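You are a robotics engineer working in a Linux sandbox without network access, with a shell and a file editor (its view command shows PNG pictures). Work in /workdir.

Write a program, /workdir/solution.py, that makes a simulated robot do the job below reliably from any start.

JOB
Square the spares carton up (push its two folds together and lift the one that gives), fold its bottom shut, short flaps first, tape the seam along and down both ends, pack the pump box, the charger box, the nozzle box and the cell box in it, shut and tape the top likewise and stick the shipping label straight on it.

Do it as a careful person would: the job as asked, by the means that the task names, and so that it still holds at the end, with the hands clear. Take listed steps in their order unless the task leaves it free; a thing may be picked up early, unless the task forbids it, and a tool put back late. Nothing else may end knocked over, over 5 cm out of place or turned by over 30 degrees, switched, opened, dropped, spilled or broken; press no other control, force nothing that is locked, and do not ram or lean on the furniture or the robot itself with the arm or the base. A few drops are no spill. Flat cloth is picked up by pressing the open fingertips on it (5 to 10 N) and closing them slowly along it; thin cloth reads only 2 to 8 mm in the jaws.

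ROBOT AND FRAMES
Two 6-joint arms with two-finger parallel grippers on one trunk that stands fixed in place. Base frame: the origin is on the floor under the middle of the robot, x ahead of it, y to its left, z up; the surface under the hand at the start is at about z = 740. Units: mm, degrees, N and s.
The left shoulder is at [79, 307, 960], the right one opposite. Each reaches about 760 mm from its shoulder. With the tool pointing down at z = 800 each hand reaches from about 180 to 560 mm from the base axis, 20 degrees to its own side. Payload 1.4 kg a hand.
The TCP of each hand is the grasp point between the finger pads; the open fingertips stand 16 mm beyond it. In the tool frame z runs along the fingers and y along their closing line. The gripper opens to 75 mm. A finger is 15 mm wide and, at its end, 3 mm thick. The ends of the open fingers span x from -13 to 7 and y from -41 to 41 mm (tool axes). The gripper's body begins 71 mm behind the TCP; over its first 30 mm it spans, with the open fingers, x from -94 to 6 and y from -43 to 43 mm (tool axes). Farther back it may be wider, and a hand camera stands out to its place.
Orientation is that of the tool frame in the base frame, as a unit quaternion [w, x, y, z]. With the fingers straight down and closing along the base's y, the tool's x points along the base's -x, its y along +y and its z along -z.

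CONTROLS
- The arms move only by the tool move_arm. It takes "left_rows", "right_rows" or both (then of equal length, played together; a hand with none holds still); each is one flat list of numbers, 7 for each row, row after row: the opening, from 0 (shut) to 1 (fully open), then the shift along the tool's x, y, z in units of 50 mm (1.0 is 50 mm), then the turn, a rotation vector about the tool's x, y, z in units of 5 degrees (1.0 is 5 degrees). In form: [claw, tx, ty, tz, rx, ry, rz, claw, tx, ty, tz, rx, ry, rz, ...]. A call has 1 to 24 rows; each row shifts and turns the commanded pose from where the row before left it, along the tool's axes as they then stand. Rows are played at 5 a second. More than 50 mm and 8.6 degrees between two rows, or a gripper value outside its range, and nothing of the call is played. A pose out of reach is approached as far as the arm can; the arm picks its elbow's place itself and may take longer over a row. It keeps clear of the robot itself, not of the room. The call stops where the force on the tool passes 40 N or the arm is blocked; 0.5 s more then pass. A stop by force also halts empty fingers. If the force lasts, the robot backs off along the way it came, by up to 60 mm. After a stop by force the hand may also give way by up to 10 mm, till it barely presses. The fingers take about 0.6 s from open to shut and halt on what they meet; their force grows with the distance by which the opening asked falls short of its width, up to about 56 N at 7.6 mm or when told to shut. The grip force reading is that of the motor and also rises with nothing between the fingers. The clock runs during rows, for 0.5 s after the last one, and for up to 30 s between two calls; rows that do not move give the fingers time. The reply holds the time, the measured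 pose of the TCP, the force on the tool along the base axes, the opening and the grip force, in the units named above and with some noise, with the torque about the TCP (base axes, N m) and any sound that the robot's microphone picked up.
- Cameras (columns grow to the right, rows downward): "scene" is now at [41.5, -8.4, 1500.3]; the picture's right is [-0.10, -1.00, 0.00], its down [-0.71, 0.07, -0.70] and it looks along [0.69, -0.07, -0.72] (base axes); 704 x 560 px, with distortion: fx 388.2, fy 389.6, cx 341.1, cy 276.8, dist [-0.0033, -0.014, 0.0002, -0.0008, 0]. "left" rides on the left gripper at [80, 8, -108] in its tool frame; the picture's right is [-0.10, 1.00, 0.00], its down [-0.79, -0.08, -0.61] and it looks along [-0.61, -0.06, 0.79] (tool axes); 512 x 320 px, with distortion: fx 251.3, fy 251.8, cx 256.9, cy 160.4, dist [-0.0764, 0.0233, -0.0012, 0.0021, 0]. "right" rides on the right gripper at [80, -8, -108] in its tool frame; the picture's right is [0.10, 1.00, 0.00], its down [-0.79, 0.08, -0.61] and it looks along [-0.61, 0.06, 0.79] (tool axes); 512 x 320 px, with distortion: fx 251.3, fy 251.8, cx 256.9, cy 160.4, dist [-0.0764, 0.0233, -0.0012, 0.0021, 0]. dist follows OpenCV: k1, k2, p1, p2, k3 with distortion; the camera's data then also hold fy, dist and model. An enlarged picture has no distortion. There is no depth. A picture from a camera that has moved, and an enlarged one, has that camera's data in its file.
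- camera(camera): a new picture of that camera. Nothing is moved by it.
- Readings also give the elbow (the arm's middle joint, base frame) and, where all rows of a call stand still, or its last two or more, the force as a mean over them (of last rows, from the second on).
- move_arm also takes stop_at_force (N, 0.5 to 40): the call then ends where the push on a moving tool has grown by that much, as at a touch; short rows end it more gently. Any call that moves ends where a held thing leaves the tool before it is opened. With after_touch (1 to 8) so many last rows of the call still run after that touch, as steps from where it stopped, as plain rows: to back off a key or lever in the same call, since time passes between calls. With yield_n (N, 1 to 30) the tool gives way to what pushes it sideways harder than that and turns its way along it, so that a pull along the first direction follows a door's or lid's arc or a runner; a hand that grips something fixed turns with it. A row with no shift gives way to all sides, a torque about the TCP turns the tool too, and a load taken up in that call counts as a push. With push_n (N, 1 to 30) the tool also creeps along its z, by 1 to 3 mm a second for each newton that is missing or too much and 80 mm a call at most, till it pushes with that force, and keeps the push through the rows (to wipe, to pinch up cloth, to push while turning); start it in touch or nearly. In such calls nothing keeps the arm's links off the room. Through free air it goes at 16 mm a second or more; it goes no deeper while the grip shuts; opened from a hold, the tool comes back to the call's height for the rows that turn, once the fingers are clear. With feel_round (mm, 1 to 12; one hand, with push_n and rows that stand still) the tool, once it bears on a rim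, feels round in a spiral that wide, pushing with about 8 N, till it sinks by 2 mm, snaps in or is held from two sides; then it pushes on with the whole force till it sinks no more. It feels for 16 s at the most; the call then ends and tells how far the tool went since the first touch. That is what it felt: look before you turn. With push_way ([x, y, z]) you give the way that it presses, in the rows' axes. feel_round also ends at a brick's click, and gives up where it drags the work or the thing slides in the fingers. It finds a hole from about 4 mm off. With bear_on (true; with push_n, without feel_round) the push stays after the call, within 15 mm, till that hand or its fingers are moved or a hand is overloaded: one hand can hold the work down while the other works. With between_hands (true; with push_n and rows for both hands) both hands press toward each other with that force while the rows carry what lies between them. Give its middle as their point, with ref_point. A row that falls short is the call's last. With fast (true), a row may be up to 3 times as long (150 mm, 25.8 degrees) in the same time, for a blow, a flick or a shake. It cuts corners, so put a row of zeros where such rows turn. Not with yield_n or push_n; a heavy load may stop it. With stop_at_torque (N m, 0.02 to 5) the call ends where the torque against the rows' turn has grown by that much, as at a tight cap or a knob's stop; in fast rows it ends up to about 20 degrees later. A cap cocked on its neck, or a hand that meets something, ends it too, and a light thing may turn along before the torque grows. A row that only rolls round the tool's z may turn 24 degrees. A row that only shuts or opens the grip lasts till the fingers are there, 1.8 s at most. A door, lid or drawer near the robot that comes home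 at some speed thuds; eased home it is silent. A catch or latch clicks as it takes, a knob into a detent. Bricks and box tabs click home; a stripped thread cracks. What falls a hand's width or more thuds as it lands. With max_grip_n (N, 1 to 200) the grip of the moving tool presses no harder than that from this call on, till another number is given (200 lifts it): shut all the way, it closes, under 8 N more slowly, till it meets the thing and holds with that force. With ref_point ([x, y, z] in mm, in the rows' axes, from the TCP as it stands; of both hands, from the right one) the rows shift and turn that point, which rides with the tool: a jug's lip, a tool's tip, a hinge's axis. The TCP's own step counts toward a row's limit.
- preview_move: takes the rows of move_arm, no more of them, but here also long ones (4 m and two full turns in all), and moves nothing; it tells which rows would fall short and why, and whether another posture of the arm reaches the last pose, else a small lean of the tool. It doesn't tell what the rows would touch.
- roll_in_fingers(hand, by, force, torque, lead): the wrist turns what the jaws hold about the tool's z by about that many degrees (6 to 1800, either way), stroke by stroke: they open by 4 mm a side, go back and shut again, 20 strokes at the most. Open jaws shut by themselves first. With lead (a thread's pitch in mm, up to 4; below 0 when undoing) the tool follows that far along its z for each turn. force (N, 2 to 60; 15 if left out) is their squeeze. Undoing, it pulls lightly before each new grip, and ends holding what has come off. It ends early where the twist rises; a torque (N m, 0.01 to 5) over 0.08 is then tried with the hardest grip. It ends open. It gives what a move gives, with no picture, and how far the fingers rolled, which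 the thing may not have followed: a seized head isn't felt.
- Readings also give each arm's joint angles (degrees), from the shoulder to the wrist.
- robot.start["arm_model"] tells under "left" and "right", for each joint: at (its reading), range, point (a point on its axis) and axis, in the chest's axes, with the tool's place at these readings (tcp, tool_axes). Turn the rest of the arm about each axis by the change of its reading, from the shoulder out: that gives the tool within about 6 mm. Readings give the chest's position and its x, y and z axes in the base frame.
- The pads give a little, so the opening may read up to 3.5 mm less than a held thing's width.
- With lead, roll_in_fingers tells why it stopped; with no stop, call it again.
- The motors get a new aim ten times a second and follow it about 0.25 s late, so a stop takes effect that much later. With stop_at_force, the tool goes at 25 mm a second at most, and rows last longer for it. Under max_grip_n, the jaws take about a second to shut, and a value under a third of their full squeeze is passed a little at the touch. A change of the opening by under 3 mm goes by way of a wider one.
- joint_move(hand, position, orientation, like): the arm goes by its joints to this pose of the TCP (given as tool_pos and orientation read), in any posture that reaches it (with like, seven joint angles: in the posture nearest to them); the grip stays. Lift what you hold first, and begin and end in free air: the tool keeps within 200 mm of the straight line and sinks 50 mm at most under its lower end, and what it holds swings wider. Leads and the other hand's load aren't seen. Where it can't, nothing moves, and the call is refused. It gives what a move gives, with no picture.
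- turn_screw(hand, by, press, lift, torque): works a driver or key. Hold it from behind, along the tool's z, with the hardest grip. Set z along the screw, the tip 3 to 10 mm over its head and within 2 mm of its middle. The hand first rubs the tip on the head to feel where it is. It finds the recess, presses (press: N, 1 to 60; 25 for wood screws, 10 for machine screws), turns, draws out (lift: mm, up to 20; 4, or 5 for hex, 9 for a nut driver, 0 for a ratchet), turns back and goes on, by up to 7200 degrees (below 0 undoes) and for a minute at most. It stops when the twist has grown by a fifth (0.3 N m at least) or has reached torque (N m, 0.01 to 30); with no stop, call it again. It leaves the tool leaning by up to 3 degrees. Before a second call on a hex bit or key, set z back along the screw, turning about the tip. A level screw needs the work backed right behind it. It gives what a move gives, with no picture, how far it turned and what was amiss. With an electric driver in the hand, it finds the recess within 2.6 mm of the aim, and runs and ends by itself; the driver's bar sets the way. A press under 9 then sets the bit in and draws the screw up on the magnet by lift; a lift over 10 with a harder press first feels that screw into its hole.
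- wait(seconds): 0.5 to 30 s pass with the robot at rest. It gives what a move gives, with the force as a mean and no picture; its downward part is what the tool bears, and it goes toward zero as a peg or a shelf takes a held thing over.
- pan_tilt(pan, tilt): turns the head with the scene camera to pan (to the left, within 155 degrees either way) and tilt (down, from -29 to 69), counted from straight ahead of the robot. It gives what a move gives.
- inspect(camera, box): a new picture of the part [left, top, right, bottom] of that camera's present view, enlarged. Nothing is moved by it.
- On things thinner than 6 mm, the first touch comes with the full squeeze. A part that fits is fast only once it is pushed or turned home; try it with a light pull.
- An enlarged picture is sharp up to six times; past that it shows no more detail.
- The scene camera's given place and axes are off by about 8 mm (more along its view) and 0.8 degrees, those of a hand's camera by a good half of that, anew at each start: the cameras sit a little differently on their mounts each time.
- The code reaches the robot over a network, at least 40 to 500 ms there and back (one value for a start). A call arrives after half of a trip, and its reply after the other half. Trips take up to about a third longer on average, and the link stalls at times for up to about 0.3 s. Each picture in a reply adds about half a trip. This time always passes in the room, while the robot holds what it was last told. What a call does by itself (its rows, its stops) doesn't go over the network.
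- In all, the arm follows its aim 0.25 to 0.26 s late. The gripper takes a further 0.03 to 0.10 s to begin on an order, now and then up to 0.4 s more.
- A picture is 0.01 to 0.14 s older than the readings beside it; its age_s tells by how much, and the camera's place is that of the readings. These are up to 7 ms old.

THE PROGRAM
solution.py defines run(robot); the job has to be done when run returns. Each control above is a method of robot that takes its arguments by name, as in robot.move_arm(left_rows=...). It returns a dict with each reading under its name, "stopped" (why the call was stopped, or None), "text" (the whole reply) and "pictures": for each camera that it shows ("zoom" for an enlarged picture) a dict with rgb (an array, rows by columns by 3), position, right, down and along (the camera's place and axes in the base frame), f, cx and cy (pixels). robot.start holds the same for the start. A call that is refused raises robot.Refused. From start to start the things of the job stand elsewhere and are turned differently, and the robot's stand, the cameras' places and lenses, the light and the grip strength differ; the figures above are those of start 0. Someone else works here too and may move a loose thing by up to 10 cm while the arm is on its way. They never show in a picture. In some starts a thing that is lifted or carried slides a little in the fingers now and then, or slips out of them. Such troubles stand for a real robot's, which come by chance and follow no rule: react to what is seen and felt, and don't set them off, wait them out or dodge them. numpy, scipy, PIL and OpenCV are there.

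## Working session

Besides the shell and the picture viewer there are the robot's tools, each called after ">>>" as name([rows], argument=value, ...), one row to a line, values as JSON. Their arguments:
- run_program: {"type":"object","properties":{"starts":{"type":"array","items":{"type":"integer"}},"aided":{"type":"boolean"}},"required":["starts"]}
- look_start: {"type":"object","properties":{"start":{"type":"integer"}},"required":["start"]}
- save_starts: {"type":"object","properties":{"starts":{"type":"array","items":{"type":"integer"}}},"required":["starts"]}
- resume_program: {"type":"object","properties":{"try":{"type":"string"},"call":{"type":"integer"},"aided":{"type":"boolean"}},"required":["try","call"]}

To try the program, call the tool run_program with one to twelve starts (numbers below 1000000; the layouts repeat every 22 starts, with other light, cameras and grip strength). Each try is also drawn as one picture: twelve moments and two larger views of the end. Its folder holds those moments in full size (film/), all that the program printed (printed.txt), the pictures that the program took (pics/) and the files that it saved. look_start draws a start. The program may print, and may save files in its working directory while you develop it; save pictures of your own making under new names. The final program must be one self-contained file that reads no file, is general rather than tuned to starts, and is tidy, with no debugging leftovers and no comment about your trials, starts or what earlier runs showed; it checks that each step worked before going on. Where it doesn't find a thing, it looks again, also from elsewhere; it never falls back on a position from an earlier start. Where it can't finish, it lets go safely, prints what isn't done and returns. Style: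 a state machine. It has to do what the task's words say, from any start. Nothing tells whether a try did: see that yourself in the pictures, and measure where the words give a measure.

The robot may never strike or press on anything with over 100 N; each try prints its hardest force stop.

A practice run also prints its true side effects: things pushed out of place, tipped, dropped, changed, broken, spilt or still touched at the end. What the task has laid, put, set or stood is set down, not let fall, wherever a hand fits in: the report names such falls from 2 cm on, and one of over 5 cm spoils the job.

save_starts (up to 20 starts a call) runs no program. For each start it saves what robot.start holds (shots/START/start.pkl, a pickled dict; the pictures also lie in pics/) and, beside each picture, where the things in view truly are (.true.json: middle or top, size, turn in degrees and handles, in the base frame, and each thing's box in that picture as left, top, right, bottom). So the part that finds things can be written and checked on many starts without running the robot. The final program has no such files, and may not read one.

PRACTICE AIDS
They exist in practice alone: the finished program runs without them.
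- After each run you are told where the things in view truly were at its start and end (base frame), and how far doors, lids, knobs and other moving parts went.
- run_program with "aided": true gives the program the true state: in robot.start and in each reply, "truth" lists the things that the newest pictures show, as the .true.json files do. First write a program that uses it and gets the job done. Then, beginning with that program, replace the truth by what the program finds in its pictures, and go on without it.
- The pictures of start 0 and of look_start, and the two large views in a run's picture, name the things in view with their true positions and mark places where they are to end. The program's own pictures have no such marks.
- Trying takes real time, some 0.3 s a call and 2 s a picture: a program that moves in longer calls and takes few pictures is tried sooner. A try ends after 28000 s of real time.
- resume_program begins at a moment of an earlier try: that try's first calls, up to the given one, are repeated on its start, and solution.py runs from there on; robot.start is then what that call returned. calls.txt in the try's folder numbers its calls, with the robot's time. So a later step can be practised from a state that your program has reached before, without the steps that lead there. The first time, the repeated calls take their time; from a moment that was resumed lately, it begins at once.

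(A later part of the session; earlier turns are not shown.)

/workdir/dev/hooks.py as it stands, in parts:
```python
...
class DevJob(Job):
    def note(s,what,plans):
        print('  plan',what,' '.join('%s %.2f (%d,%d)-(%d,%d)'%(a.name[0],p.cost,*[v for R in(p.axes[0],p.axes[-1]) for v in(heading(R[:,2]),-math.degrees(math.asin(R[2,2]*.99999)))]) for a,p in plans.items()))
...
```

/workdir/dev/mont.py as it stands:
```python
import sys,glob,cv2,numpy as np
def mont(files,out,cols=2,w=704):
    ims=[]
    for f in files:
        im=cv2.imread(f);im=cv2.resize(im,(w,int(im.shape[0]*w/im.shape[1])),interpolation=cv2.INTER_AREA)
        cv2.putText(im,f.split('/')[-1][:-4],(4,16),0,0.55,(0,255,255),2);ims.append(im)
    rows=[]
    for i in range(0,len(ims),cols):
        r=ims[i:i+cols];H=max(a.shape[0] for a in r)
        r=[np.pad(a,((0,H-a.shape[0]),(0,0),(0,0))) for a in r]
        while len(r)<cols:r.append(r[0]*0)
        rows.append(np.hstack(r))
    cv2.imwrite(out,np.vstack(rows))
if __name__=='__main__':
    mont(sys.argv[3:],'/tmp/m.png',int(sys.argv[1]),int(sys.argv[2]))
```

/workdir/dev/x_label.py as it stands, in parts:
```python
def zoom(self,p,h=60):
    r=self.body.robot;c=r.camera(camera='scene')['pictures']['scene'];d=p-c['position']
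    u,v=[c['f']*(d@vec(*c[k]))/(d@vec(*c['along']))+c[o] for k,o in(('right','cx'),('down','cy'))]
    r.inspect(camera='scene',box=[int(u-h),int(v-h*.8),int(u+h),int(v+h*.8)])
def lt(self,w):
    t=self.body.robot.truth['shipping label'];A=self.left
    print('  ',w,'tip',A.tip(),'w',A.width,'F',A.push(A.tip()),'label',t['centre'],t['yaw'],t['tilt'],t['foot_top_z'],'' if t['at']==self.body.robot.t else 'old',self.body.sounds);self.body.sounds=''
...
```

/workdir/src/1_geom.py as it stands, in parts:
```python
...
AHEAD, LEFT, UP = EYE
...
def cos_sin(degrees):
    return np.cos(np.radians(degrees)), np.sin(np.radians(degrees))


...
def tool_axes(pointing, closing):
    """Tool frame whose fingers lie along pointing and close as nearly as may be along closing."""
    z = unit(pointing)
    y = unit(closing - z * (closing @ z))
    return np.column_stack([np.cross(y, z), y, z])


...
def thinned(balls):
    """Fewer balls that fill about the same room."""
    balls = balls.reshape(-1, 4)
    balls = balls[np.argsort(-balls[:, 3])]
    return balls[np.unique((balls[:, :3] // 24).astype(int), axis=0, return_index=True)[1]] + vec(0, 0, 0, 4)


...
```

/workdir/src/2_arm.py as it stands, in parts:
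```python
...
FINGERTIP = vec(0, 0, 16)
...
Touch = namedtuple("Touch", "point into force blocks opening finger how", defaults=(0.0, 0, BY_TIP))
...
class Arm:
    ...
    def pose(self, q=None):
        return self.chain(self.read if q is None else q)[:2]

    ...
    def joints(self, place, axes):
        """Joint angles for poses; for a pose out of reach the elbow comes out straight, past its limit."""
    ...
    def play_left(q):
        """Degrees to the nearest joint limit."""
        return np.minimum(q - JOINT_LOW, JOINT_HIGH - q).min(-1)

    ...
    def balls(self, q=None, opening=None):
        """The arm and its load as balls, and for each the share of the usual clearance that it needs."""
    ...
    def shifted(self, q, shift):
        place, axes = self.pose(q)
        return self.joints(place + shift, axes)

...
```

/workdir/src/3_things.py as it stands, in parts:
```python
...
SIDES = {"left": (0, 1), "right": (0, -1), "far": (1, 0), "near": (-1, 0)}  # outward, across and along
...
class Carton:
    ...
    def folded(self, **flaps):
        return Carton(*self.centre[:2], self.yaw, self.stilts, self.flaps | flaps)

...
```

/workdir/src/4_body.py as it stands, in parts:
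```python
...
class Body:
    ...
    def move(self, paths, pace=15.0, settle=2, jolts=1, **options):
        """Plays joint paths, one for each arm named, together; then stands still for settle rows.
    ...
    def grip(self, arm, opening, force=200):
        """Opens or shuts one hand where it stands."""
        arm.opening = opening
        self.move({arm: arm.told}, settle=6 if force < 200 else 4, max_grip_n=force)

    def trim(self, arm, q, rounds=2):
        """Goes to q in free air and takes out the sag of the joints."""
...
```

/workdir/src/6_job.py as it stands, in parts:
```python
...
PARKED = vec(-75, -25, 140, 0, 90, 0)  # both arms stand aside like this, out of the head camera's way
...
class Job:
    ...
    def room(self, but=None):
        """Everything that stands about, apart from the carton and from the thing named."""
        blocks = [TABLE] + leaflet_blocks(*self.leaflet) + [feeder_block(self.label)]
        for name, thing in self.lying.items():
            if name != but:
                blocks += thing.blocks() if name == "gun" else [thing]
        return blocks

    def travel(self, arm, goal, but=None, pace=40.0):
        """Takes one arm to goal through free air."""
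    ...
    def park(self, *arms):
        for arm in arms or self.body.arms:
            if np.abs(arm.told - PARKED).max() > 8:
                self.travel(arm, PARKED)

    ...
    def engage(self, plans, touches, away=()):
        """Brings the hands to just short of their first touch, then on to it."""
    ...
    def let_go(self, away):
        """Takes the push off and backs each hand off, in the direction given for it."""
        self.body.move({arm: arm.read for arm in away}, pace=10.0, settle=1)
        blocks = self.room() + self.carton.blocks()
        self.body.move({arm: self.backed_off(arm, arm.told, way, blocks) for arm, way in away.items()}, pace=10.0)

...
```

```bash
cd /workdir; cat dev/build.py dev/hooks.py dev/x_label.py dev/mock.py
```

```text
#!/usr/bin/env python3
"""build.py [final] [KEY=value ...]; at=RUN:state[:k] prints the call to resume from"""
import sys,glob,pickle,py_compile,os
src=''.join(open(f).read() for f in sorted(glob.glob('/workdir/src/[0-9]*.py')))
if 'final' in sys.argv:
    open('/workdir/solution.py','w').write(src.rstrip()+'\n')
else:
    o=dict(TRUTH='True',RESUME='None',STATE='None',UNTIL='None',VERBOSE='()',MAXREP='5',RECOVER='False');extra=''
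    for a in sys.argv[1:]:
        k,v=a.split('=',1)
        if k=='at':
            run,st,*n=v.split(':');run=os.path.basename(glob.glob('/workdir/runs/'+run+'*')[0])
            t=[x[0] for x in pickle.load(open(f'/workdir/runs/{run}/states.pkl','rb')) if x[1]==st][int(n[0]) if n else 0]
            c=[l.split() for l in open(f'/workdir/runs/{run}/calls.txt')];c=[x for x in c if x and x[0].isdigit() and float(x[1])<=t+0.051]
            print('resume',run,'call',c[-1][0],c[-1][1],t);o['RESUME']=repr(run)
        elif k=='x': extra+=open('/workdir/dev/'+v).read()
        elif k in('STATE','UNTIL'): o[k]=repr(v)
        elif k=='VERBOSE': o[k]='True' if v=='1' else repr(tuple(v.split(',')))
        else: o[k]=v
    open('/workdir/solution.py','w').write(src+''.join(f'{k}={v}\n' for k,v in o.items())+open('/workdir/dev/hooks.py').read()+extra)
py_compile.compile('/workdir/solution.py',doraise=True)
# ================= DEV HOOKS
import pickle, time
np.set_printoptions(precision=1,suppress=True,linewidth=190)
class Proxy:
    def __init__(s,r): s.r=r;s.start=r.start;s.Refused=r.Refused;s.truth={};s.t=r.start.get('t',0);s.n=0;s.last=r.start;s.eat(r.start)
    def eat(s,x):
        s.t=x.get('t',s.t);s.last=x
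        if 'truth' in x:
            T=x['truth'];T=T['things'] if isinstance(T,dict) else T
            s.fresh=set()
            for t in T: s.truth[t['name']]=dict(t,at=s.t)
        if x.get('stopped'): print('  !! stop',s.t,x['stopped'][:75],x.get('left_contact_force'),x.get('right_contact_force'))
        for l in x.get('text','').split('\n'):
            if 'out of reach' in l: print('  !!',l[:200])
        return x
    def __getattr__(s,k):
        f=getattr(s.r,k)
        def g(**kw): s.n+=1;return s.eat(f(**kw))
        return g
def dump(o,seen):
    if isinstance(o,(Proxy,)): return ('@proxy',)
    if o is NO_LOAD: return ('@noload',)
    if o is TAPING_GRIP: return ('@tg',)
    if isinstance(o,Arm) and id(o) in seen: return ('@arm',o.name)
    if isinstance(o,Body) and id(o) in seen: return ('@body',)
    if isinstance(o,tuple) and hasattr(o,'_fields'): return ('@nt',type(o).__name__,[dump(v,seen) for v in o])
    if isinstance(o,Counter): return o
    if isinstance(o,dict): return ('@dict',[(dump(k,seen),dump(v,seen)) for k,v in o.items()])
    if isinstance(o,(list,tuple)): return ('@'+type(o).__name__,[dump(v,seen) for v in o])
    if type(o).__module__==Job.__module__ and hasattr(o,'__dict__'):
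        seen.add(id(o));return ('@obj',type(o).__name__,{k:dump(v,seen) for k,v in o.__dict__.items()})
    return o
def undump(o,job,proxy):
    if not(isinstance(o,tuple) and o and isinstance(o[0],str) and o[0][0]=='@'): return o
    u=lambda v:undump(v,job,proxy);k=o[0]
    if k=='@proxy': return proxy
    if k=='@noload': return NO_LOAD
    if k=='@tg': return TAPING_GRIP
    if k=='@arm': return getattr(job.body,o[1])
    if k=='@body': return job.body
    if k=='@nt': return globals()[o[1]](*map(u,o[2]))
    if k=='@dict': return {u(a):u(b) for a,b in o[1]}
    if k=='@list': return [u(v) for v in o[1]]
    if k=='@tuple': return tuple(u(v) for v in o[1])
    C=globals()[o[1]]
    x={'Job':job,'DevJob':job,'Body':job.body,'Eyes':job.eyes,'TruthEyes':job.eyes}.get(o[1]) or (getattr(job.body,o[2]['name']) if o[1]=='Arm' else C.__new__(C))
    for a,b in o[2].items(): setattr(x,a,u(b))
    return x
def tval(P,n):
    t=P.truth.get(n);return t
def true_carton(P,guess):
    t={k[14:]:v for k,v in P.truth.items() if k.startswith('spares carton') and 'centre' in v};c=lambda n:vec(*t[n]['centre'])
    if isinstance(guess,Tube):
        w=max((k for k in t if k.endswith('wall')),key=lambda k:t[k]['at']);ang=t[w]['now'] if 'back' not in w else 180-t[w]['now']
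        if guess.shut:
            f=t[''];yaw=guess.yaw+wrap(f['yaw']+90-guess.yaw,90);return Tube(*c('')[:2],yaw,90,True)
        if '' in t: return Tube(*c('')[:2],t['']['yaw']+90,ang)
        k=Tube(0,0,heading(c('left top flap')-c('left bottom flap')),ang)
        return Tube(*(c('back wall')-k.slope()*2*HALF_WIDTH)[:2],k.yaw,ang)
    up='top' if not guess.stilts else 'bottom';new=max(v['at'] for v in t.values())
    if t['']['at']<new-0.01: print('   (front wall is old)')
    yaw=guess.yaw+wrap(t['']['yaw']+90-guess.yaw,180);ex=yawed(yaw)[:,0];m=1 if (c('')-guess.centre)@ex<0 else -1
    C=c('')+ex*m*HALF_WIDTH;names={'left':'left','right':'right','front':'near' if m>0 else 'far','back':'far' if m>0 else 'near'}
    fl=dict(guess.flaps)
    for k,n in names.items():
        if f'{k} {up} flap' in t: fl[n]=t[f'{k} {up} flap']['now']
    return Carton(*C[:2],yaw,guess.stilts,fl)
def cstr(c):
    if isinstance(c,Tube): return 'tube %s yaw %.1f ang %.1f'%(c.foot[:2],c.yaw,c.angle)
    return 'carton %s yaw %.1f '%(c.centre[:2],c.yaw)+' '.join('%s %.0f'%(k[0],v) for k,v in c.flaps.items())
def brief(P):
    t={k[14:]:v for k,v in P.truth.items() if k.startswith('spares carton') and 'centre' in v}
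    if not t: return ''
    new=max(v['at'] for v in t.values());t={k:v for k,v in t.items() if v['at']==new}
    s=' '.join('%s=%g'%(''.join(w[0] for w in k.split()),v['now']) for k,v in sorted(t.items()) if 'now' in v and abs(v['now'])>2.5 and k not in('back wall','right wall'))
    f=t.get('');return (('%s y%g t%g '%(f['centre'],f['yaw'],f['tilt'])) if f else '')+s+(' (old)' if new<P.t-0.01 else '')
class TruthEyes(Eyes):
    def snap(s,P=None,kind='',guess=None,truth=None):
        r=s.body.robot
        if P is None: return s.body.take(r.camera(camera='scene'))
    def calibrate(s):
        b=s.body;b.take(b.robot.pan_tilt(pan=-12.0,tilt=50.0))
        for a in b.arms: a.opening=0.0
        b.move({a:PARKED for a in b.arms},pace=40.)
    def survey(s):
        s.snap()
        T=s.body.robot.truth;T.setdefault('carton leaflet',dict(centre=[686,-135,873],yaw=-90));T.setdefault('red tape gun',dict(centre=[494,-456,769],yaw=10));p=T['carton leaflet'];yaw=p['yaw']+90;f=vec(*p['centre'])-yawed(yaw)@vec(96,0,0)
        return (f[0],f[1],yaw),s.label(),{n:s.box(n) for n in BOX_SIZES}|dict(gun=s.gun()),true_carton(s.body.robot,Tube(0,0,0,0))
    def label(s):
        t=s.body.robot.truth['shipping label'];return Block(vec(*t['centre']),yawed(t['yaw']+90),vec(57,38,0))
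    def gun(s,guess=None):
        if guess: s.snap()
        t=s.body.robot.truth['red tape gun'];return Gun(*t['centre'][:2],t['yaw'])
    def box(s,n,guess=None):
        if guess: s.snap()
        t=s.body.robot.truth[n+' box'];return box_block(n,*t['centre'][:2],t['yaw'])
    def packed_box(s,n,guess,carton):
        t=s.body.robot.truth[n+' box'];print('  packed',t['centre'],t['yaw'],t.get('tilt'),t['at']==s.body.robot.t);return box_block(n,*t['centre'][:2],t['yaw'],TABLE_Z+7)
    def carton(s,guess):
        r=s.snap();c=true_carton(s.body.robot,guess)
        if 'pictures' in r:
            p=r['pictures']['scene'];m=guess.middle() if isinstance(guess,Tube) else guess.top;d=m-p['position']
            u,v=[p['f']*(d@vec(*p[k]))/(d@vec(*p['along']))+p[o] for k,o in(('right','cx'),('down','cy'))]
            z=s.body.robot.inspect(camera='scene',box=[int(u-130),int(v-95),int(u+130),int(v+112)])['pictures']['zoom']
            pickle.dump((dict(p),dict(z),dump(guess,set()),dump(c,set()),[a.read for a in s.body.arms]),open('look_%06.1f.pkl'%s.body.robot.t,'wb'))
        print('  see',cstr(c),'|',brief(s.body.robot));return c
    tube=carton
    def roller(s):
        s.snap();A=s.body.right;o,G=TAPING_GRIP.thing_pose(*A.pose());t=s.body.robot.truth['red tape gun'];d=vec(*t['centre'])-o
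        print('  gun true-read',d,t.get('tilt'),t.get('yaw'),heading(G[:,0]),math.degrees(math.acos(G[2,2])));return o+G@ROLLER+d*196/55*0+d
class DevJob(Job):
    def note(s,what,plans):
        print('  plan',what,' '.join('%s %.2f (%d,%d)-(%d,%d)'%(a.name[0],p.cost,*[v for R in(p.axes[0],p.axes[-1]) for v in(heading(R[:,2]),-math.degrees(math.asin(R[2,2]*.99999)))]) for a,p in plans.items()))
    def trace(s,*w):
        if w[0]=='roll':
            if VERBOSE is not True and 'roll' not in VERBOSE: return
            A=s.right;o,G=TAPING_GRIP.thing_pose(*A.pose());ro=o+G@ROLLER;c=s.carton;t=s.body.robot.truth['red tape gun']
            print('    roll',(ro-c.top)@c.axes,'t %.0f'%math.degrees(math.atan2(-G[:,0]@c.along,-G[2,0])),'F',A.push(ro)@c.axes,'d',(vec(*t['centre'])-o)@c.axes if t['at']==s.body.robot.t else '',s.body.sounds[:30],brief(s.body.robot)[:26]);return
        if w[0] in('grip','set','load') and w[1]!='gun' and (VERBOSE is True or w[0] in VERBOSE):
            A=[a for a in s.body.arms if np.abs(a.told-PARKED).max()>8][-1];t=s.body.robot.truth.get(w[1]+' box');p,R=A.pose()
            if t: print('   ',*w,'tcp',p,'box-in-tool',(vec(*t['centre'])-p)@R,'dyaw %.1f'%wrap(t['yaw']-heading(R[:,0]),180),'tilt',t.get('tilt'),'F',A.push(p),'' if t['at']==s.body.robot.t else 'old')
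            return
        if VERBOSE is True or w[0] in VERBOSE: print('   ',*['%.1f'%x if isinstance(x,float) else x for x in w],*['%s%s'%(a.name[0],a.push(a.tip())) for a in s.body.arms if np.abs(a.told-PARKED).max()>8],brief(s.body.robot))
def patch(job):
    if hasattr(job,'boxes'):
        for g in(job.gun,job.gun_home):
            if g: g.centre=g.origin
        job.lying=dict(job.boxes)|(dict(gun=job.gun) if job.gun else {});job.grips[job.right]=TAPING_GRIP if job.grip else None;del job.boxes,job.grip,job.gun
def run(robot):
    P=Proxy(robot);job=DevJob(P)
    if TRUTH: job.eyes=TruthEyes(job.body)
    state=job.survey;saves=[]
    if RESUME:
        saves=[x for x in pickle.load(open(f'/workdir/runs/{RESUME}/states.pkl','rb')) if x[0]<=P.t+0.05]
        t,name,d,truth=saves.pop();undump(d,job,P);P.truth=truth|P.truth;state=getattr(job,STATE or name);job.body.take(robot.start);patch(job);print('resume',t,P.t,name)
    n=0;count={}
    try:
        while state and state.__name__!=UNTIL:
            saves.append((P.t,state.__name__,dump(job,set()),dict(P.truth)));pickle.dump(saves,open('states.pkl','wb'))
            count[state.__name__]=count.get(state.__name__,0)+1
            if count[state.__name__]>MAXREP: print('too many');break
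            print('==',state.__name__,'t',P.t)
            state=job.step(state) if RECOVER else (job.visits.update([state.__name__]),state())[1]
    except Trouble as e:
        print('TROUBLE',e)
    saves.append((P.t,state.__name__ if state else 'end',dump(job,set()),dict(P.truth)));pickle.dump(saves,open('states.pkl','wb'))
def zoom(self,p,h=60):
    r=self.body.robot;c=r.camera(camera='scene')['pictures']['scene'];d=p-c['position']
    u,v=[c['f']*(d@vec(*c[k]))/(d@vec(*c['along']))+c[o] for k,o in(('right','cx'),('down','cy'))]
    r.inspect(camera='scene',box=[int(u-h),int(v-h*.8),int(u+h),int(v+h*.8)])
def lt(self,w):
    t=self.body.robot.truth['shipping label'];A=self.left
    print('  ',w,'tip',A.tip(),'w',A.width,'F',A.push(A.tip()),'label',t['centre'],t['yaw'],t['tilt'],t['foot_top_z'],'' if t['at']==self.body.robot.t else 'old',self.body.sounds);self.body.sounds=''
def lab(self):
    L,R,b=self.left,self.right,self.body;c=self.carton=self.eyes.carton(self.carton);l=self.label;x=l.axes[:,0]
    cs,sn=cos_sin(12);ax=[tool_axes(x*cs-UP*sn,UP*s) for s in(1,-1)];tip=l.centre-x*(57-17)
    qs=[L.joints(tip-a@FINGERTIP,a) for a in ax];print([L.play_left(q) for q in qs],[L.cost(q[None],q[None],self.room(),opening=24) for q in qs]);q=qs[0];a0=ax[0]
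    L.opening=L.width=24.;self.travel(L,L.shifted(q,-x*45));b.trim(L,L.shifted(q,-x*30));b.trim(L,q);lt(self,'at');zoom(self,tip)
    b.grip(L,0.,20);lt(self,'shut')
    for k in(10,40,100):
        b.move({L:L.shifted(q,-x*k+UP*k*.3)},pace=5.);lt(self,'pull %d'%k)
    zoom(self,L.tip());b.robot.camera(camera='left')
    pickle.dump(1,open('x.pkl','wb'));return self.lab2
def lab2(self):
    L,R,b=self.left,self.right,self.body;c=self.carton;x=-c.along
    cs,sn=cos_sin(25);a=tool_axes(x*cs-UP*sn,UP);tip=c.top-c.across*45-x*40
    q=L.joints(tip-a@FINGERTIP,a);print(L.play_left(q))
    self.travel(L,L.shifted(q,UP*90));lt(self,'over');zoom(self,c.top,80)
    for h in(60,45,30,18,8):
        b.move({L:L.shifted(q,UP*h)},pace=4.);lt(self,'h %d'%h)
        if h in(45,8): zoom(self,c.top,80)
DevJob.lab=lab;DevJob.lab2=lab2
"""kinematic mock: python3 mock.py layouts... ; uses ../solution.py (dev build)"""
import sys,json,pickle,os,time,io,contextlib
os.chdir('/tmp');exec(compile(open('/workdir/solution.py').read(),'solution.py','exec'))
def layout(s):
    d={}
    for cam in ('left','right','scene'):
        T=json.load(open(f'/workdir/shots/{s}/pics/000_{cam}.true.json'));T=T['things'] if isinstance(T,dict) else T
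        d.update({t['name']:t for t in T})
    f=f'/workdir/runs/039_start{s+22}/log.pkl'
    if os.path.exists(f): d.update(pickle.load(open(f,'rb'))['truth'])
    tb=true_carton(type('P',(),dict(truth={k:dict(v,at=0) for k,v in d.items()}))(),Tube(0,0,0,0))
    sh=d.get('folded teal t-shirt',dict(centre=[257,446]))['centre'];sx=round((sh[0]-7)/50)*50+7;sy=round((sh[1]+4)/50)*50-4
    d.setdefault('carton leaflet',dict(name='carton leaflet',centre=[sx+382,sy-631,873],yaw=-90))
    d.setdefault('red tape gun',dict(name='red tape gun',centre=[tb.foot[0]+69+(60 if s==8 else 0),tb.foot[1]-406,769],yaw=10))
    return d,tb
class Mock:
    class Refused(Exception): pass
    def __init__(s,lay):
        s.A={n:Arm(n) for n in('left','right')};st=pickle.load(open(f'/workdir/shots/{lay}/start.pkl','rb'))
        s.q={n:np.delete(np.array(st[n+'_joint angles']),2) for n in s.A};s.w={n:75. for n in s.A};s.t=0;s.held={n:False for n in s.A};s.truth,s.tube=layout(lay);s.start=s.reply();s.start['truth']=list(s.truth.values())
    def reply(s):
        r=dict(t=round(s.t,1),stopped=None,text='')
        for n in s.A: r[n+'_joint angles']=np.insert(s.q[n],2,0).tolist();r[n+'_grip_width']=s.w[n]
        return r
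    def move_arm(s,**k):
        for n,A in s.A.items():
            if n+'_rows' in k:
                p,R=A.pose(s.q[n]);rows=np.reshape(k[n+'_rows'],(-1,7));assert len(rows)<=24
                for r in rows:
                    assert np.linalg.norm(r[1:4])<=1 and np.linalg.norm(r[4:])*5<=8.6 and 0<=r[0]<=1,r
                    p=p+R@r[1:4]*50;R=R@rotation_of(r[4:]*5)
                s.q[n]=A.joints(p,R);s.w[n]=r[0]*75 if r[0] else (s.w[n]-26 if 'max_grip_n' in k else s.w[n] if s.held[n] else 0);s.held[n]=not r[0] and(s.held[n] or 'max_grip_n' in k)
                if 'max_grip_n' in k and not r[0]: pass
        s.t+=len(rows)*.2+.7;return s.reply()
    def wait(s,seconds): s.t+=seconds;return s.reply()
    def __getattr__(s,k): return lambda **kw:s.reply()
class MockEyes(TruthEyes):
    def survey(s): r=TruthEyes.survey(s);return r[:3]+(s.body.robot.r.tube,)
    def carton(s,g): return g
    tube=carton
    def roller(s): o,G=TAPING_GRIP.thing_pose(*s.body.right.pose());return o+G@ROLLER
    def box(s,n,g=None): return g or TruthEyes.box(s,n)
    def packed_box(s,n,g,c): return g
    def gun(s,g=None): return g or TruthEyes.gun(s)
if os.path.exists('/workdir/dev/mock_extra.py'): exec(open('/workdir/dev/mock_extra.py').read())
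TruthEyes_=TruthEyes
def go(lay):
    P=Proxy(Mock(lay));job=DevJob(P);job.eyes=MockEyes(job.body);state=job.survey;out=[];t0=time.time();job.trace=lambda *a:None;job.mock=True
    job.note=(lambda w,p:out.append('%s:%s'%(w,'/'.join('%.1f'%min(x.cost,99) for x in p.values())))) if len(LAYS)>1 else job.note
    try:
        for _ in range(120):
            if not state or state.__name__==UNTIL: break
            job.visits[state.__name__]+=1;state=state()
    except Trouble as e: out.append('TROUBLE %s %s'%(state.__name__,e))
    print(lay,job.spot,'%ds %dcalls %.0fcpu'%(P.t,P.n,time.time()-t0),' '.join(out),flush=True)
LAYS=[int(a) for a in sys.argv[1:]] or list(range(22))
if __name__=='__main__':
    if len(LAYS)==1: go(LAYS[0])
    else:
        import multiprocessing as mp
        with mp.Pool(2) as p: p.map(go,LAYS,1)
```

```bash
cd /workdir; ls runs | tail -5; cat runs/060*/printed.txt | tail -30
```

```text
056_start18
057_start18
058_start18
059_start18
060_start18
resume 590.4 590.4 end
== lab t 590.4
  see carton [ 416.5 -143.2] yaw 40.0 l 92 r 93 f 90 n 90 | [350.0, -199.0, 876.0] y-50 t90 
[np.float64(23.4251356601483), np.float64(16.54414819306686)] [array([0.]), array([0.6])]
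   at tip [625.7 159.8 814.3] w 24.1 F [-0.   0.1  0. ] label [665.0, 160.0, 815.0] -90.0 0 [814.0, 816.0]  
   shut tip [626.7 161.  816.9] w 0.0 F [ 0.1 -0.3 -0.3] label [665.0, 160.0, 819.0] -90.0 0 [815.0, 823.0]  
   pull 10 tip [616.6 163.1 817.8] w 0.0 F [-2.2 -0.3  0.5] label [656.0, 164.0, 819.0] -90.0 1 [815.0, 824.0]  
   pull 40 tip [585.5 163.4 823.7] w 0.0 F [-2.2 -0.3  1. ] label [624.0, 163.0, 823.0] -90.0 8 [815.0, 830.0]  
   pull 100 tip [525.4 163.2 841.3] w 0.0 F [-2.3 -0.3  1.2] label [560.0, 163.0, 824.0] -90.0 28 [801.0, 848.0]  
== lab2 t 614.3
34.6883875803255
   over tip [ 358.5 -140.5 1015.6] w 0.0 F [-1.5  1.4  1.1] label [371.0, -167.0, 985.0] -140.0 39 [951.0, 1018.0]  
   h 60 tip [ 357.8 -140.4  991.3] w 0.0 F [ 0.8 -0.6  0.1] label [371.0, -167.0, 961.0] -140.0 38 [929.0, 994.0]  
   h 45 tip [ 357.4 -141.   975.3] w 0.0 F [ 0.4 -0.3  0.3] label [375.0, -171.0, 954.0] -140.0 27 [929.0, 978.0]  
   h 30 tip [ 357.1 -140.4  959.9] w 0.0 F [ 0.7 -0.5  0.1] label [376.0, -173.0, 946.0] -140.0 18 [929.0, 963.0]  
   h 18 tip [ 356.9 -140.   948.5] w 0.0 F [ 1.2 -1.  -0.2] label [376.0, -173.0, 940.0] -140.0 6 [929.0, 951.0]  
   h 8 tip [ 357.8 -141.2  942.7] w 0.0 F [ 1.4 -1.2 -0.5] label [377.0, -174.0, 937.0] -140.0 0 [929.0, 945.0]  
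```

```bash
cd /workdir; cat > dev/x_label2.py <<'EOF'
def lab2(self):
    L,R,b=self.left,self.right,self.body;c=self.carton;x=-c.along
    cs,sn=cos_sin(20);a=tool_axes(x*cs-UP*sn,UP);tip=c.top-c.across*45-x*40
    q=L.joints(tip-a@FINGERTIP,a);print(L.play_left(q))
    self.travel(L,L.shifted(q,UP*90+x*24));b.trim(L,L.shifted(q,UP*80+x*24));lt(self,'over')
    off=L.pose(L.told)[0]-L.pose(L.shifted(q,UP*80+x*24))[0];print(off)
    for h in(70,62,54,45,35,25,16,9):
        back=min(24,97-math.sqrt(97**2-h*h))
        b.move({L:L.shifted(q,UP*h+x*back+off)},pace=4.);lt(self,'h %d'%h)
        if h in(45,9): zoom(self,c.top-c.across*45,55)
    return self.lab3
def lab3(self):
    L,R,b=self.left,self.right,self.body;c=self.carton;x=-c.along
    tip=L.tip();tip[2]=c.top[2]
    blocks=self.room()+c.folded(**dict.fromkeys(SIDES,90)).blocks()
    touches=[Touch(tip+x*d,-UP,-UP*6,blocks) for d in(80,50,25,0,-12)]
    plan=R.plan(touches,None,[thinned(L.balls()[0])]*2+[thinned(L.balls(PARKED)[0])]*3,swivel=0);self.note('press',{R:plan})
    self.engage({R:plan},{R:touches});lt(self,'eng')
    b.move({R:plan.pressing[0]},pace=4.);lt(self,'press');b.move({R:plan.pressing[1]},pace=4.);lt(self,'press');zoom(self,c.top-c.across*45,55)
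    b.grip(L,8.);lt(self,'open');zoom(self,c.top-c.across*45,55)
    q=L.told
    for k in(10,20,30,50):
        b.move({L:L.shifted(q,-x*k)},pace=4.);lt(self,'back %d'%k)
        if k in(20,50): zoom(self,c.top-c.across*45,55)
    self.park(L)
    for q in plan.pressing[2:]:
        b.move({R:q},pace=4.);lt(self,'wipe')
    self.let_go({R:UP});self.park();lt(self,'end');zoom(self,c.top-c.across*45,55);print(b.robot.truth['shipping label'])
DevJob.lab2=lab2;DevJob.lab3=lab3
EOF
cat dev/x_label.py dev/x_label2.py > dev/x_l.py; python3 dev/build.py at=060:lab2 x=x_l.py
```

```text
resume 060_start18 call 272 614.3 614.3
```

>>> resume_program(try="060_start18", call=272, aided=true)

```text
start 18: the program ran to its end; ended at 677 s after 43 calls; force stops 0; side effects: none; picture: runs/061_start18/film.png
truly, at the start (base frame, mm): spares carton middle [425.0, -50.0, 742.0], turned -90.0 degrees; pump box middle [311.0, 191.0, 757.0], turned 59.0 degrees; spares carton inside top [380.0, -50.0, 828.0], turned -90.0 degrees; charger box middle [534.0, 256.0, 757.0], turned 55.0 degrees; nozzle box middle [419.0, 256.0, 754.0], turned 120.0 degrees; cell box middle [472.0, 149.0, 751.0], turned -112.0 degrees; shipping label middle [665.0, 160.0, 815.0], turned -90.0 degrees; spares carton front bottom flap middle [331.0, -50.0, 742.0], turned to 0.0 degrees (shut 90.0, open 0.0); spares carton left bottom flap middle [335.0, -15.0, 749.0], turned to 0.0 degrees (shut 90.0, open 0.0); spares carton back bottom flap middle [331.0, -220.0, 752.0], turned to 0.0 degrees (shut 90.0, open 0.0); spares carton left wall middle [425.0, -15.0, 749.0], turned to 2.0 degrees (shut 90.0, open 0.0); spares carton back wall middle [425.0, -220.0, 752.0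], turned to 178.0 degrees (shut 90.0, open 0.0); spares carton front top flap middle [519.0, -50.0, 742.0], turned to 0.0 degrees (shut 90.0, open 0.0); spares carton left top flap middle [515.0, -15.0, 749.0], turned to 0.0 degrees (shut 90.0, open 0.0); spares carton back top flap middle [519.0, -220.0, 752.0], turned to 0.0 degrees (shut 90.0, open 0.0); folded teal t-shirt middle [307.0, 496.0, 769.0], turned -89.0 degrees
truly, at the end (base frame, mm): spares carton middle [328.0, -167.0, 876.0], turned -51.0 degrees; pump box middle [311.0, 191.0, 757.0], turned 59.0 degrees; spares carton inside top [396.0, -112.0, 921.0], turned -51.0 degrees; charger box middle [534.0, 256.0, 757.0], turned 55.0 degrees; nozzle box middle [419.0, 256.0, 754.0], turned 120.0 degrees; cell box middle [472.0, 149.0, 751.0], turned -112.0 degrees; shipping label middle [355.0, -143.0, 929.0], turned -141.0 degrees; folded teal t-shirt middle [307.0, 496.0, 769.0], turned -89.0 degrees; folded teal t-shirt middle [315.0, 487.0, 749.0], turned -91.0 degrees
truly, parts that move: spares carton front bottom flap turns from 90 (shut) to 0 (open) degrees: 0 at the start, 0 to 90.1 on the way, 90 at the end; spares carton left bottom flap turns from 90 (shut) to 0 (open) degrees: 0 at the start, 0 to 92.2 on the way, 92.1 at the end; spares carton back bottom flap turns from 90 (shut) to 0 (open) degrees: 0 at the start, 0 to 90.3 on the way, 90 at the end; spares carton left wall turns from 90 (shut) to 0 (open) degrees: 2 at the start, 2 to 87.8 on the way, 87.8 at the end; spares carton back wall turns from 90 (shut) to 0 (open) degrees: 178 at the start, 92.2 to 178 on the way, 92.2 at the end; spares carton front top flap turns from 90 (shut) to 0 (open) degrees: 0 at the start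, -0.5 to 0 on the way, -0.4 at the end; spares carton left top flap turns from 90 (shut) to 0 (open) degrees: 0 at the start, 0 to 0 on the way, 0 at the end; spares carton back top flap turns from 90 (shut) to 0 (open) degrees: 0 at the start, 0 to 0 on the way, 0 at the end
 70 tip [ 370.3 -161.3  999.5] w 0.0 F [ 0.8 -0.4  0.2] label [385.0, -189.0, 971.0] -140.0 35 [941.0, 1001.0]  
   h 62 tip [ 370.  -159.8  991.7] w 0.0 F [ 0.5 -0.3  0.3] label [384.0, -188.0, 963.0] -140.0 35 [933.0, 993.0]  
   h 54 tip [ 365.7 -155.1  980.8] w 0.0 F [0.  0.3 0.7] label [383.0, -184.0, 956.0] -140.0 31 [929.0, 982.0]  
   h 45 tip [ 362.6 -150.9  974. ] w 0.0 F [ 0.3 -0.1  0.4] label [380.0, -181.0, 952.0] -140.0 26 [929.0, 975.0]  
   h 35 tip [ 360.1 -147.6  965.2] w 0.0 F [ 0.4 -0.   0.5] label [379.0, -179.0, 948.0] -140.0 21 [929.0, 967.0]  
   h 25 tip [ 357.8 -145.7  955.1] w 0.0 F [0.  0.3 0.6] label [377.0, -177.0, 943.0] -140.0 15 [929.0, 957.0]  
   h 16 tip [ 356.4 -144.2  946.1] w 0.0 F [0.2 0.1 0.6] label [377.0, -176.0, 938.0] -140.0 6 [929.0, 948.0]  
   h 9 tip [ 356.5 -143.5  940.5] w 0.0 F [0.  0.2 0.5] label [376.0, -176.0, 936.0] -140.0 2 [929.0, 942.0]  
== lab3 t 634.7
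  plan press r 0.01 (53,67)-(53,67)
   eng tip [ 355.9 -143.8  939.9] w 0.0 F [0.1 0.1 0.4] label [377.0, -176.0, 936.0] -140.0 0 [929.0, 942.0]  
   press tip [ 355.9 -143.8  939.9] w 0.0 F [0.1 0.1 0.4] label [377.0, -176.0, 936.0] -140.0 0 [929.0, 942.0]  
   press tip [ 356.  -143.9  940.3] w 0.0 F [0.  0.2 0.4] label [377.0, -176.0, 936.0] -140.0 0 [929.0, 942.0]  
   open tip [ 355.8 -143.5  939.6] w 8.2 F [0.2 0.  0.3] label [376.0, -175.0, 934.0] -140.0 0 [929.0, 939.0]  
   back 10 tip [ 350.6 -137.1  938. ] w 8.2 F [-2.2  2.2  1.4] label [376.0, -175.0, 932.0] -140.0 0 [929.0, 934.0]  
   back 20 tip [ 344.  -129.7  938.3] w 8.2 F [-2.2  2.1  1.3] label [376.0, -175.0, 929.0] -140.0 0 [929.0, 929.0]  
   back 30 tip [ 338.1 -121.8  938. ] w 8.2 F [-2.6  2.4  1.5] label [376.0, -175.0, 929.0] -140.0 0 [929.0, 929.0]  
   back 50 tip [ 324.5 -106.8  938. ] w 8.2 F [-2.2  2.2  1.7] label [376.0, -175.0, 929.0] -140.0 0 [929.0, 929.0]  
   wipe tip [ 157.3  657.5 1007.2] w 8.2 F [ 1.4  2.9 -1.6] label [367.0, -161.0, 929.0] -141.0 0 [929.0, 929.0]  
   wipe tip [ 157.3  657.5 1007.2] w 8.2 F [ 1.4  2.9 -1.6] label [360.0, -150.0, 929.0] -141.0 0 [929.0, 929.0]  
   wipe tip [ 157.3  657.5 1007.2] w 8.2 F [ 1.4  2.9 -1.6] label [355.0, -143.0, 929.0] -141.0 0 [929.0, 929.0]  
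   end tip [ 157.3  657.5 1007.2] w 8.2 F [ 1.4  2.9 -1.6] label [355.0, -143.0, 929.0] -141.0 0 [929.0, 929.0]  
{'name': 'shipping label', 'centre': [355.0, -143.0, 929.0], 'size': [76.0, 114.0, 0.0], 'yaw': -141.0, 'tilt': 0, 'foot_top_z': [929.0, 929.0], 'at': 677.1}
```

```bash
cd /workdir; ls runs/061_start18/pics; python3 dev/mont.py 3 480 $(ls runs/061_start18/pics/*zoom*.png | tail -7)
```

```text
335_scene.json
335_scene.png
336_zoom.json
336_zoom.png
341_scene.json
341_scene.png
342_zoom.json
342_zoom.png
347_scene.json
347_scene.png
348_zoom.json
348_zoom.png
350_scene.json
350_scene.png
351_zoom.json
351_zoom.png
354_scene.json
354_scene.png
355_zoom.json
355_zoom.png
358_scene.json
358_scene.png
359_zoom.json
359_zoom.png
368_scene.json
368_scene.png
369_zoom.json
369_zoom.png
```

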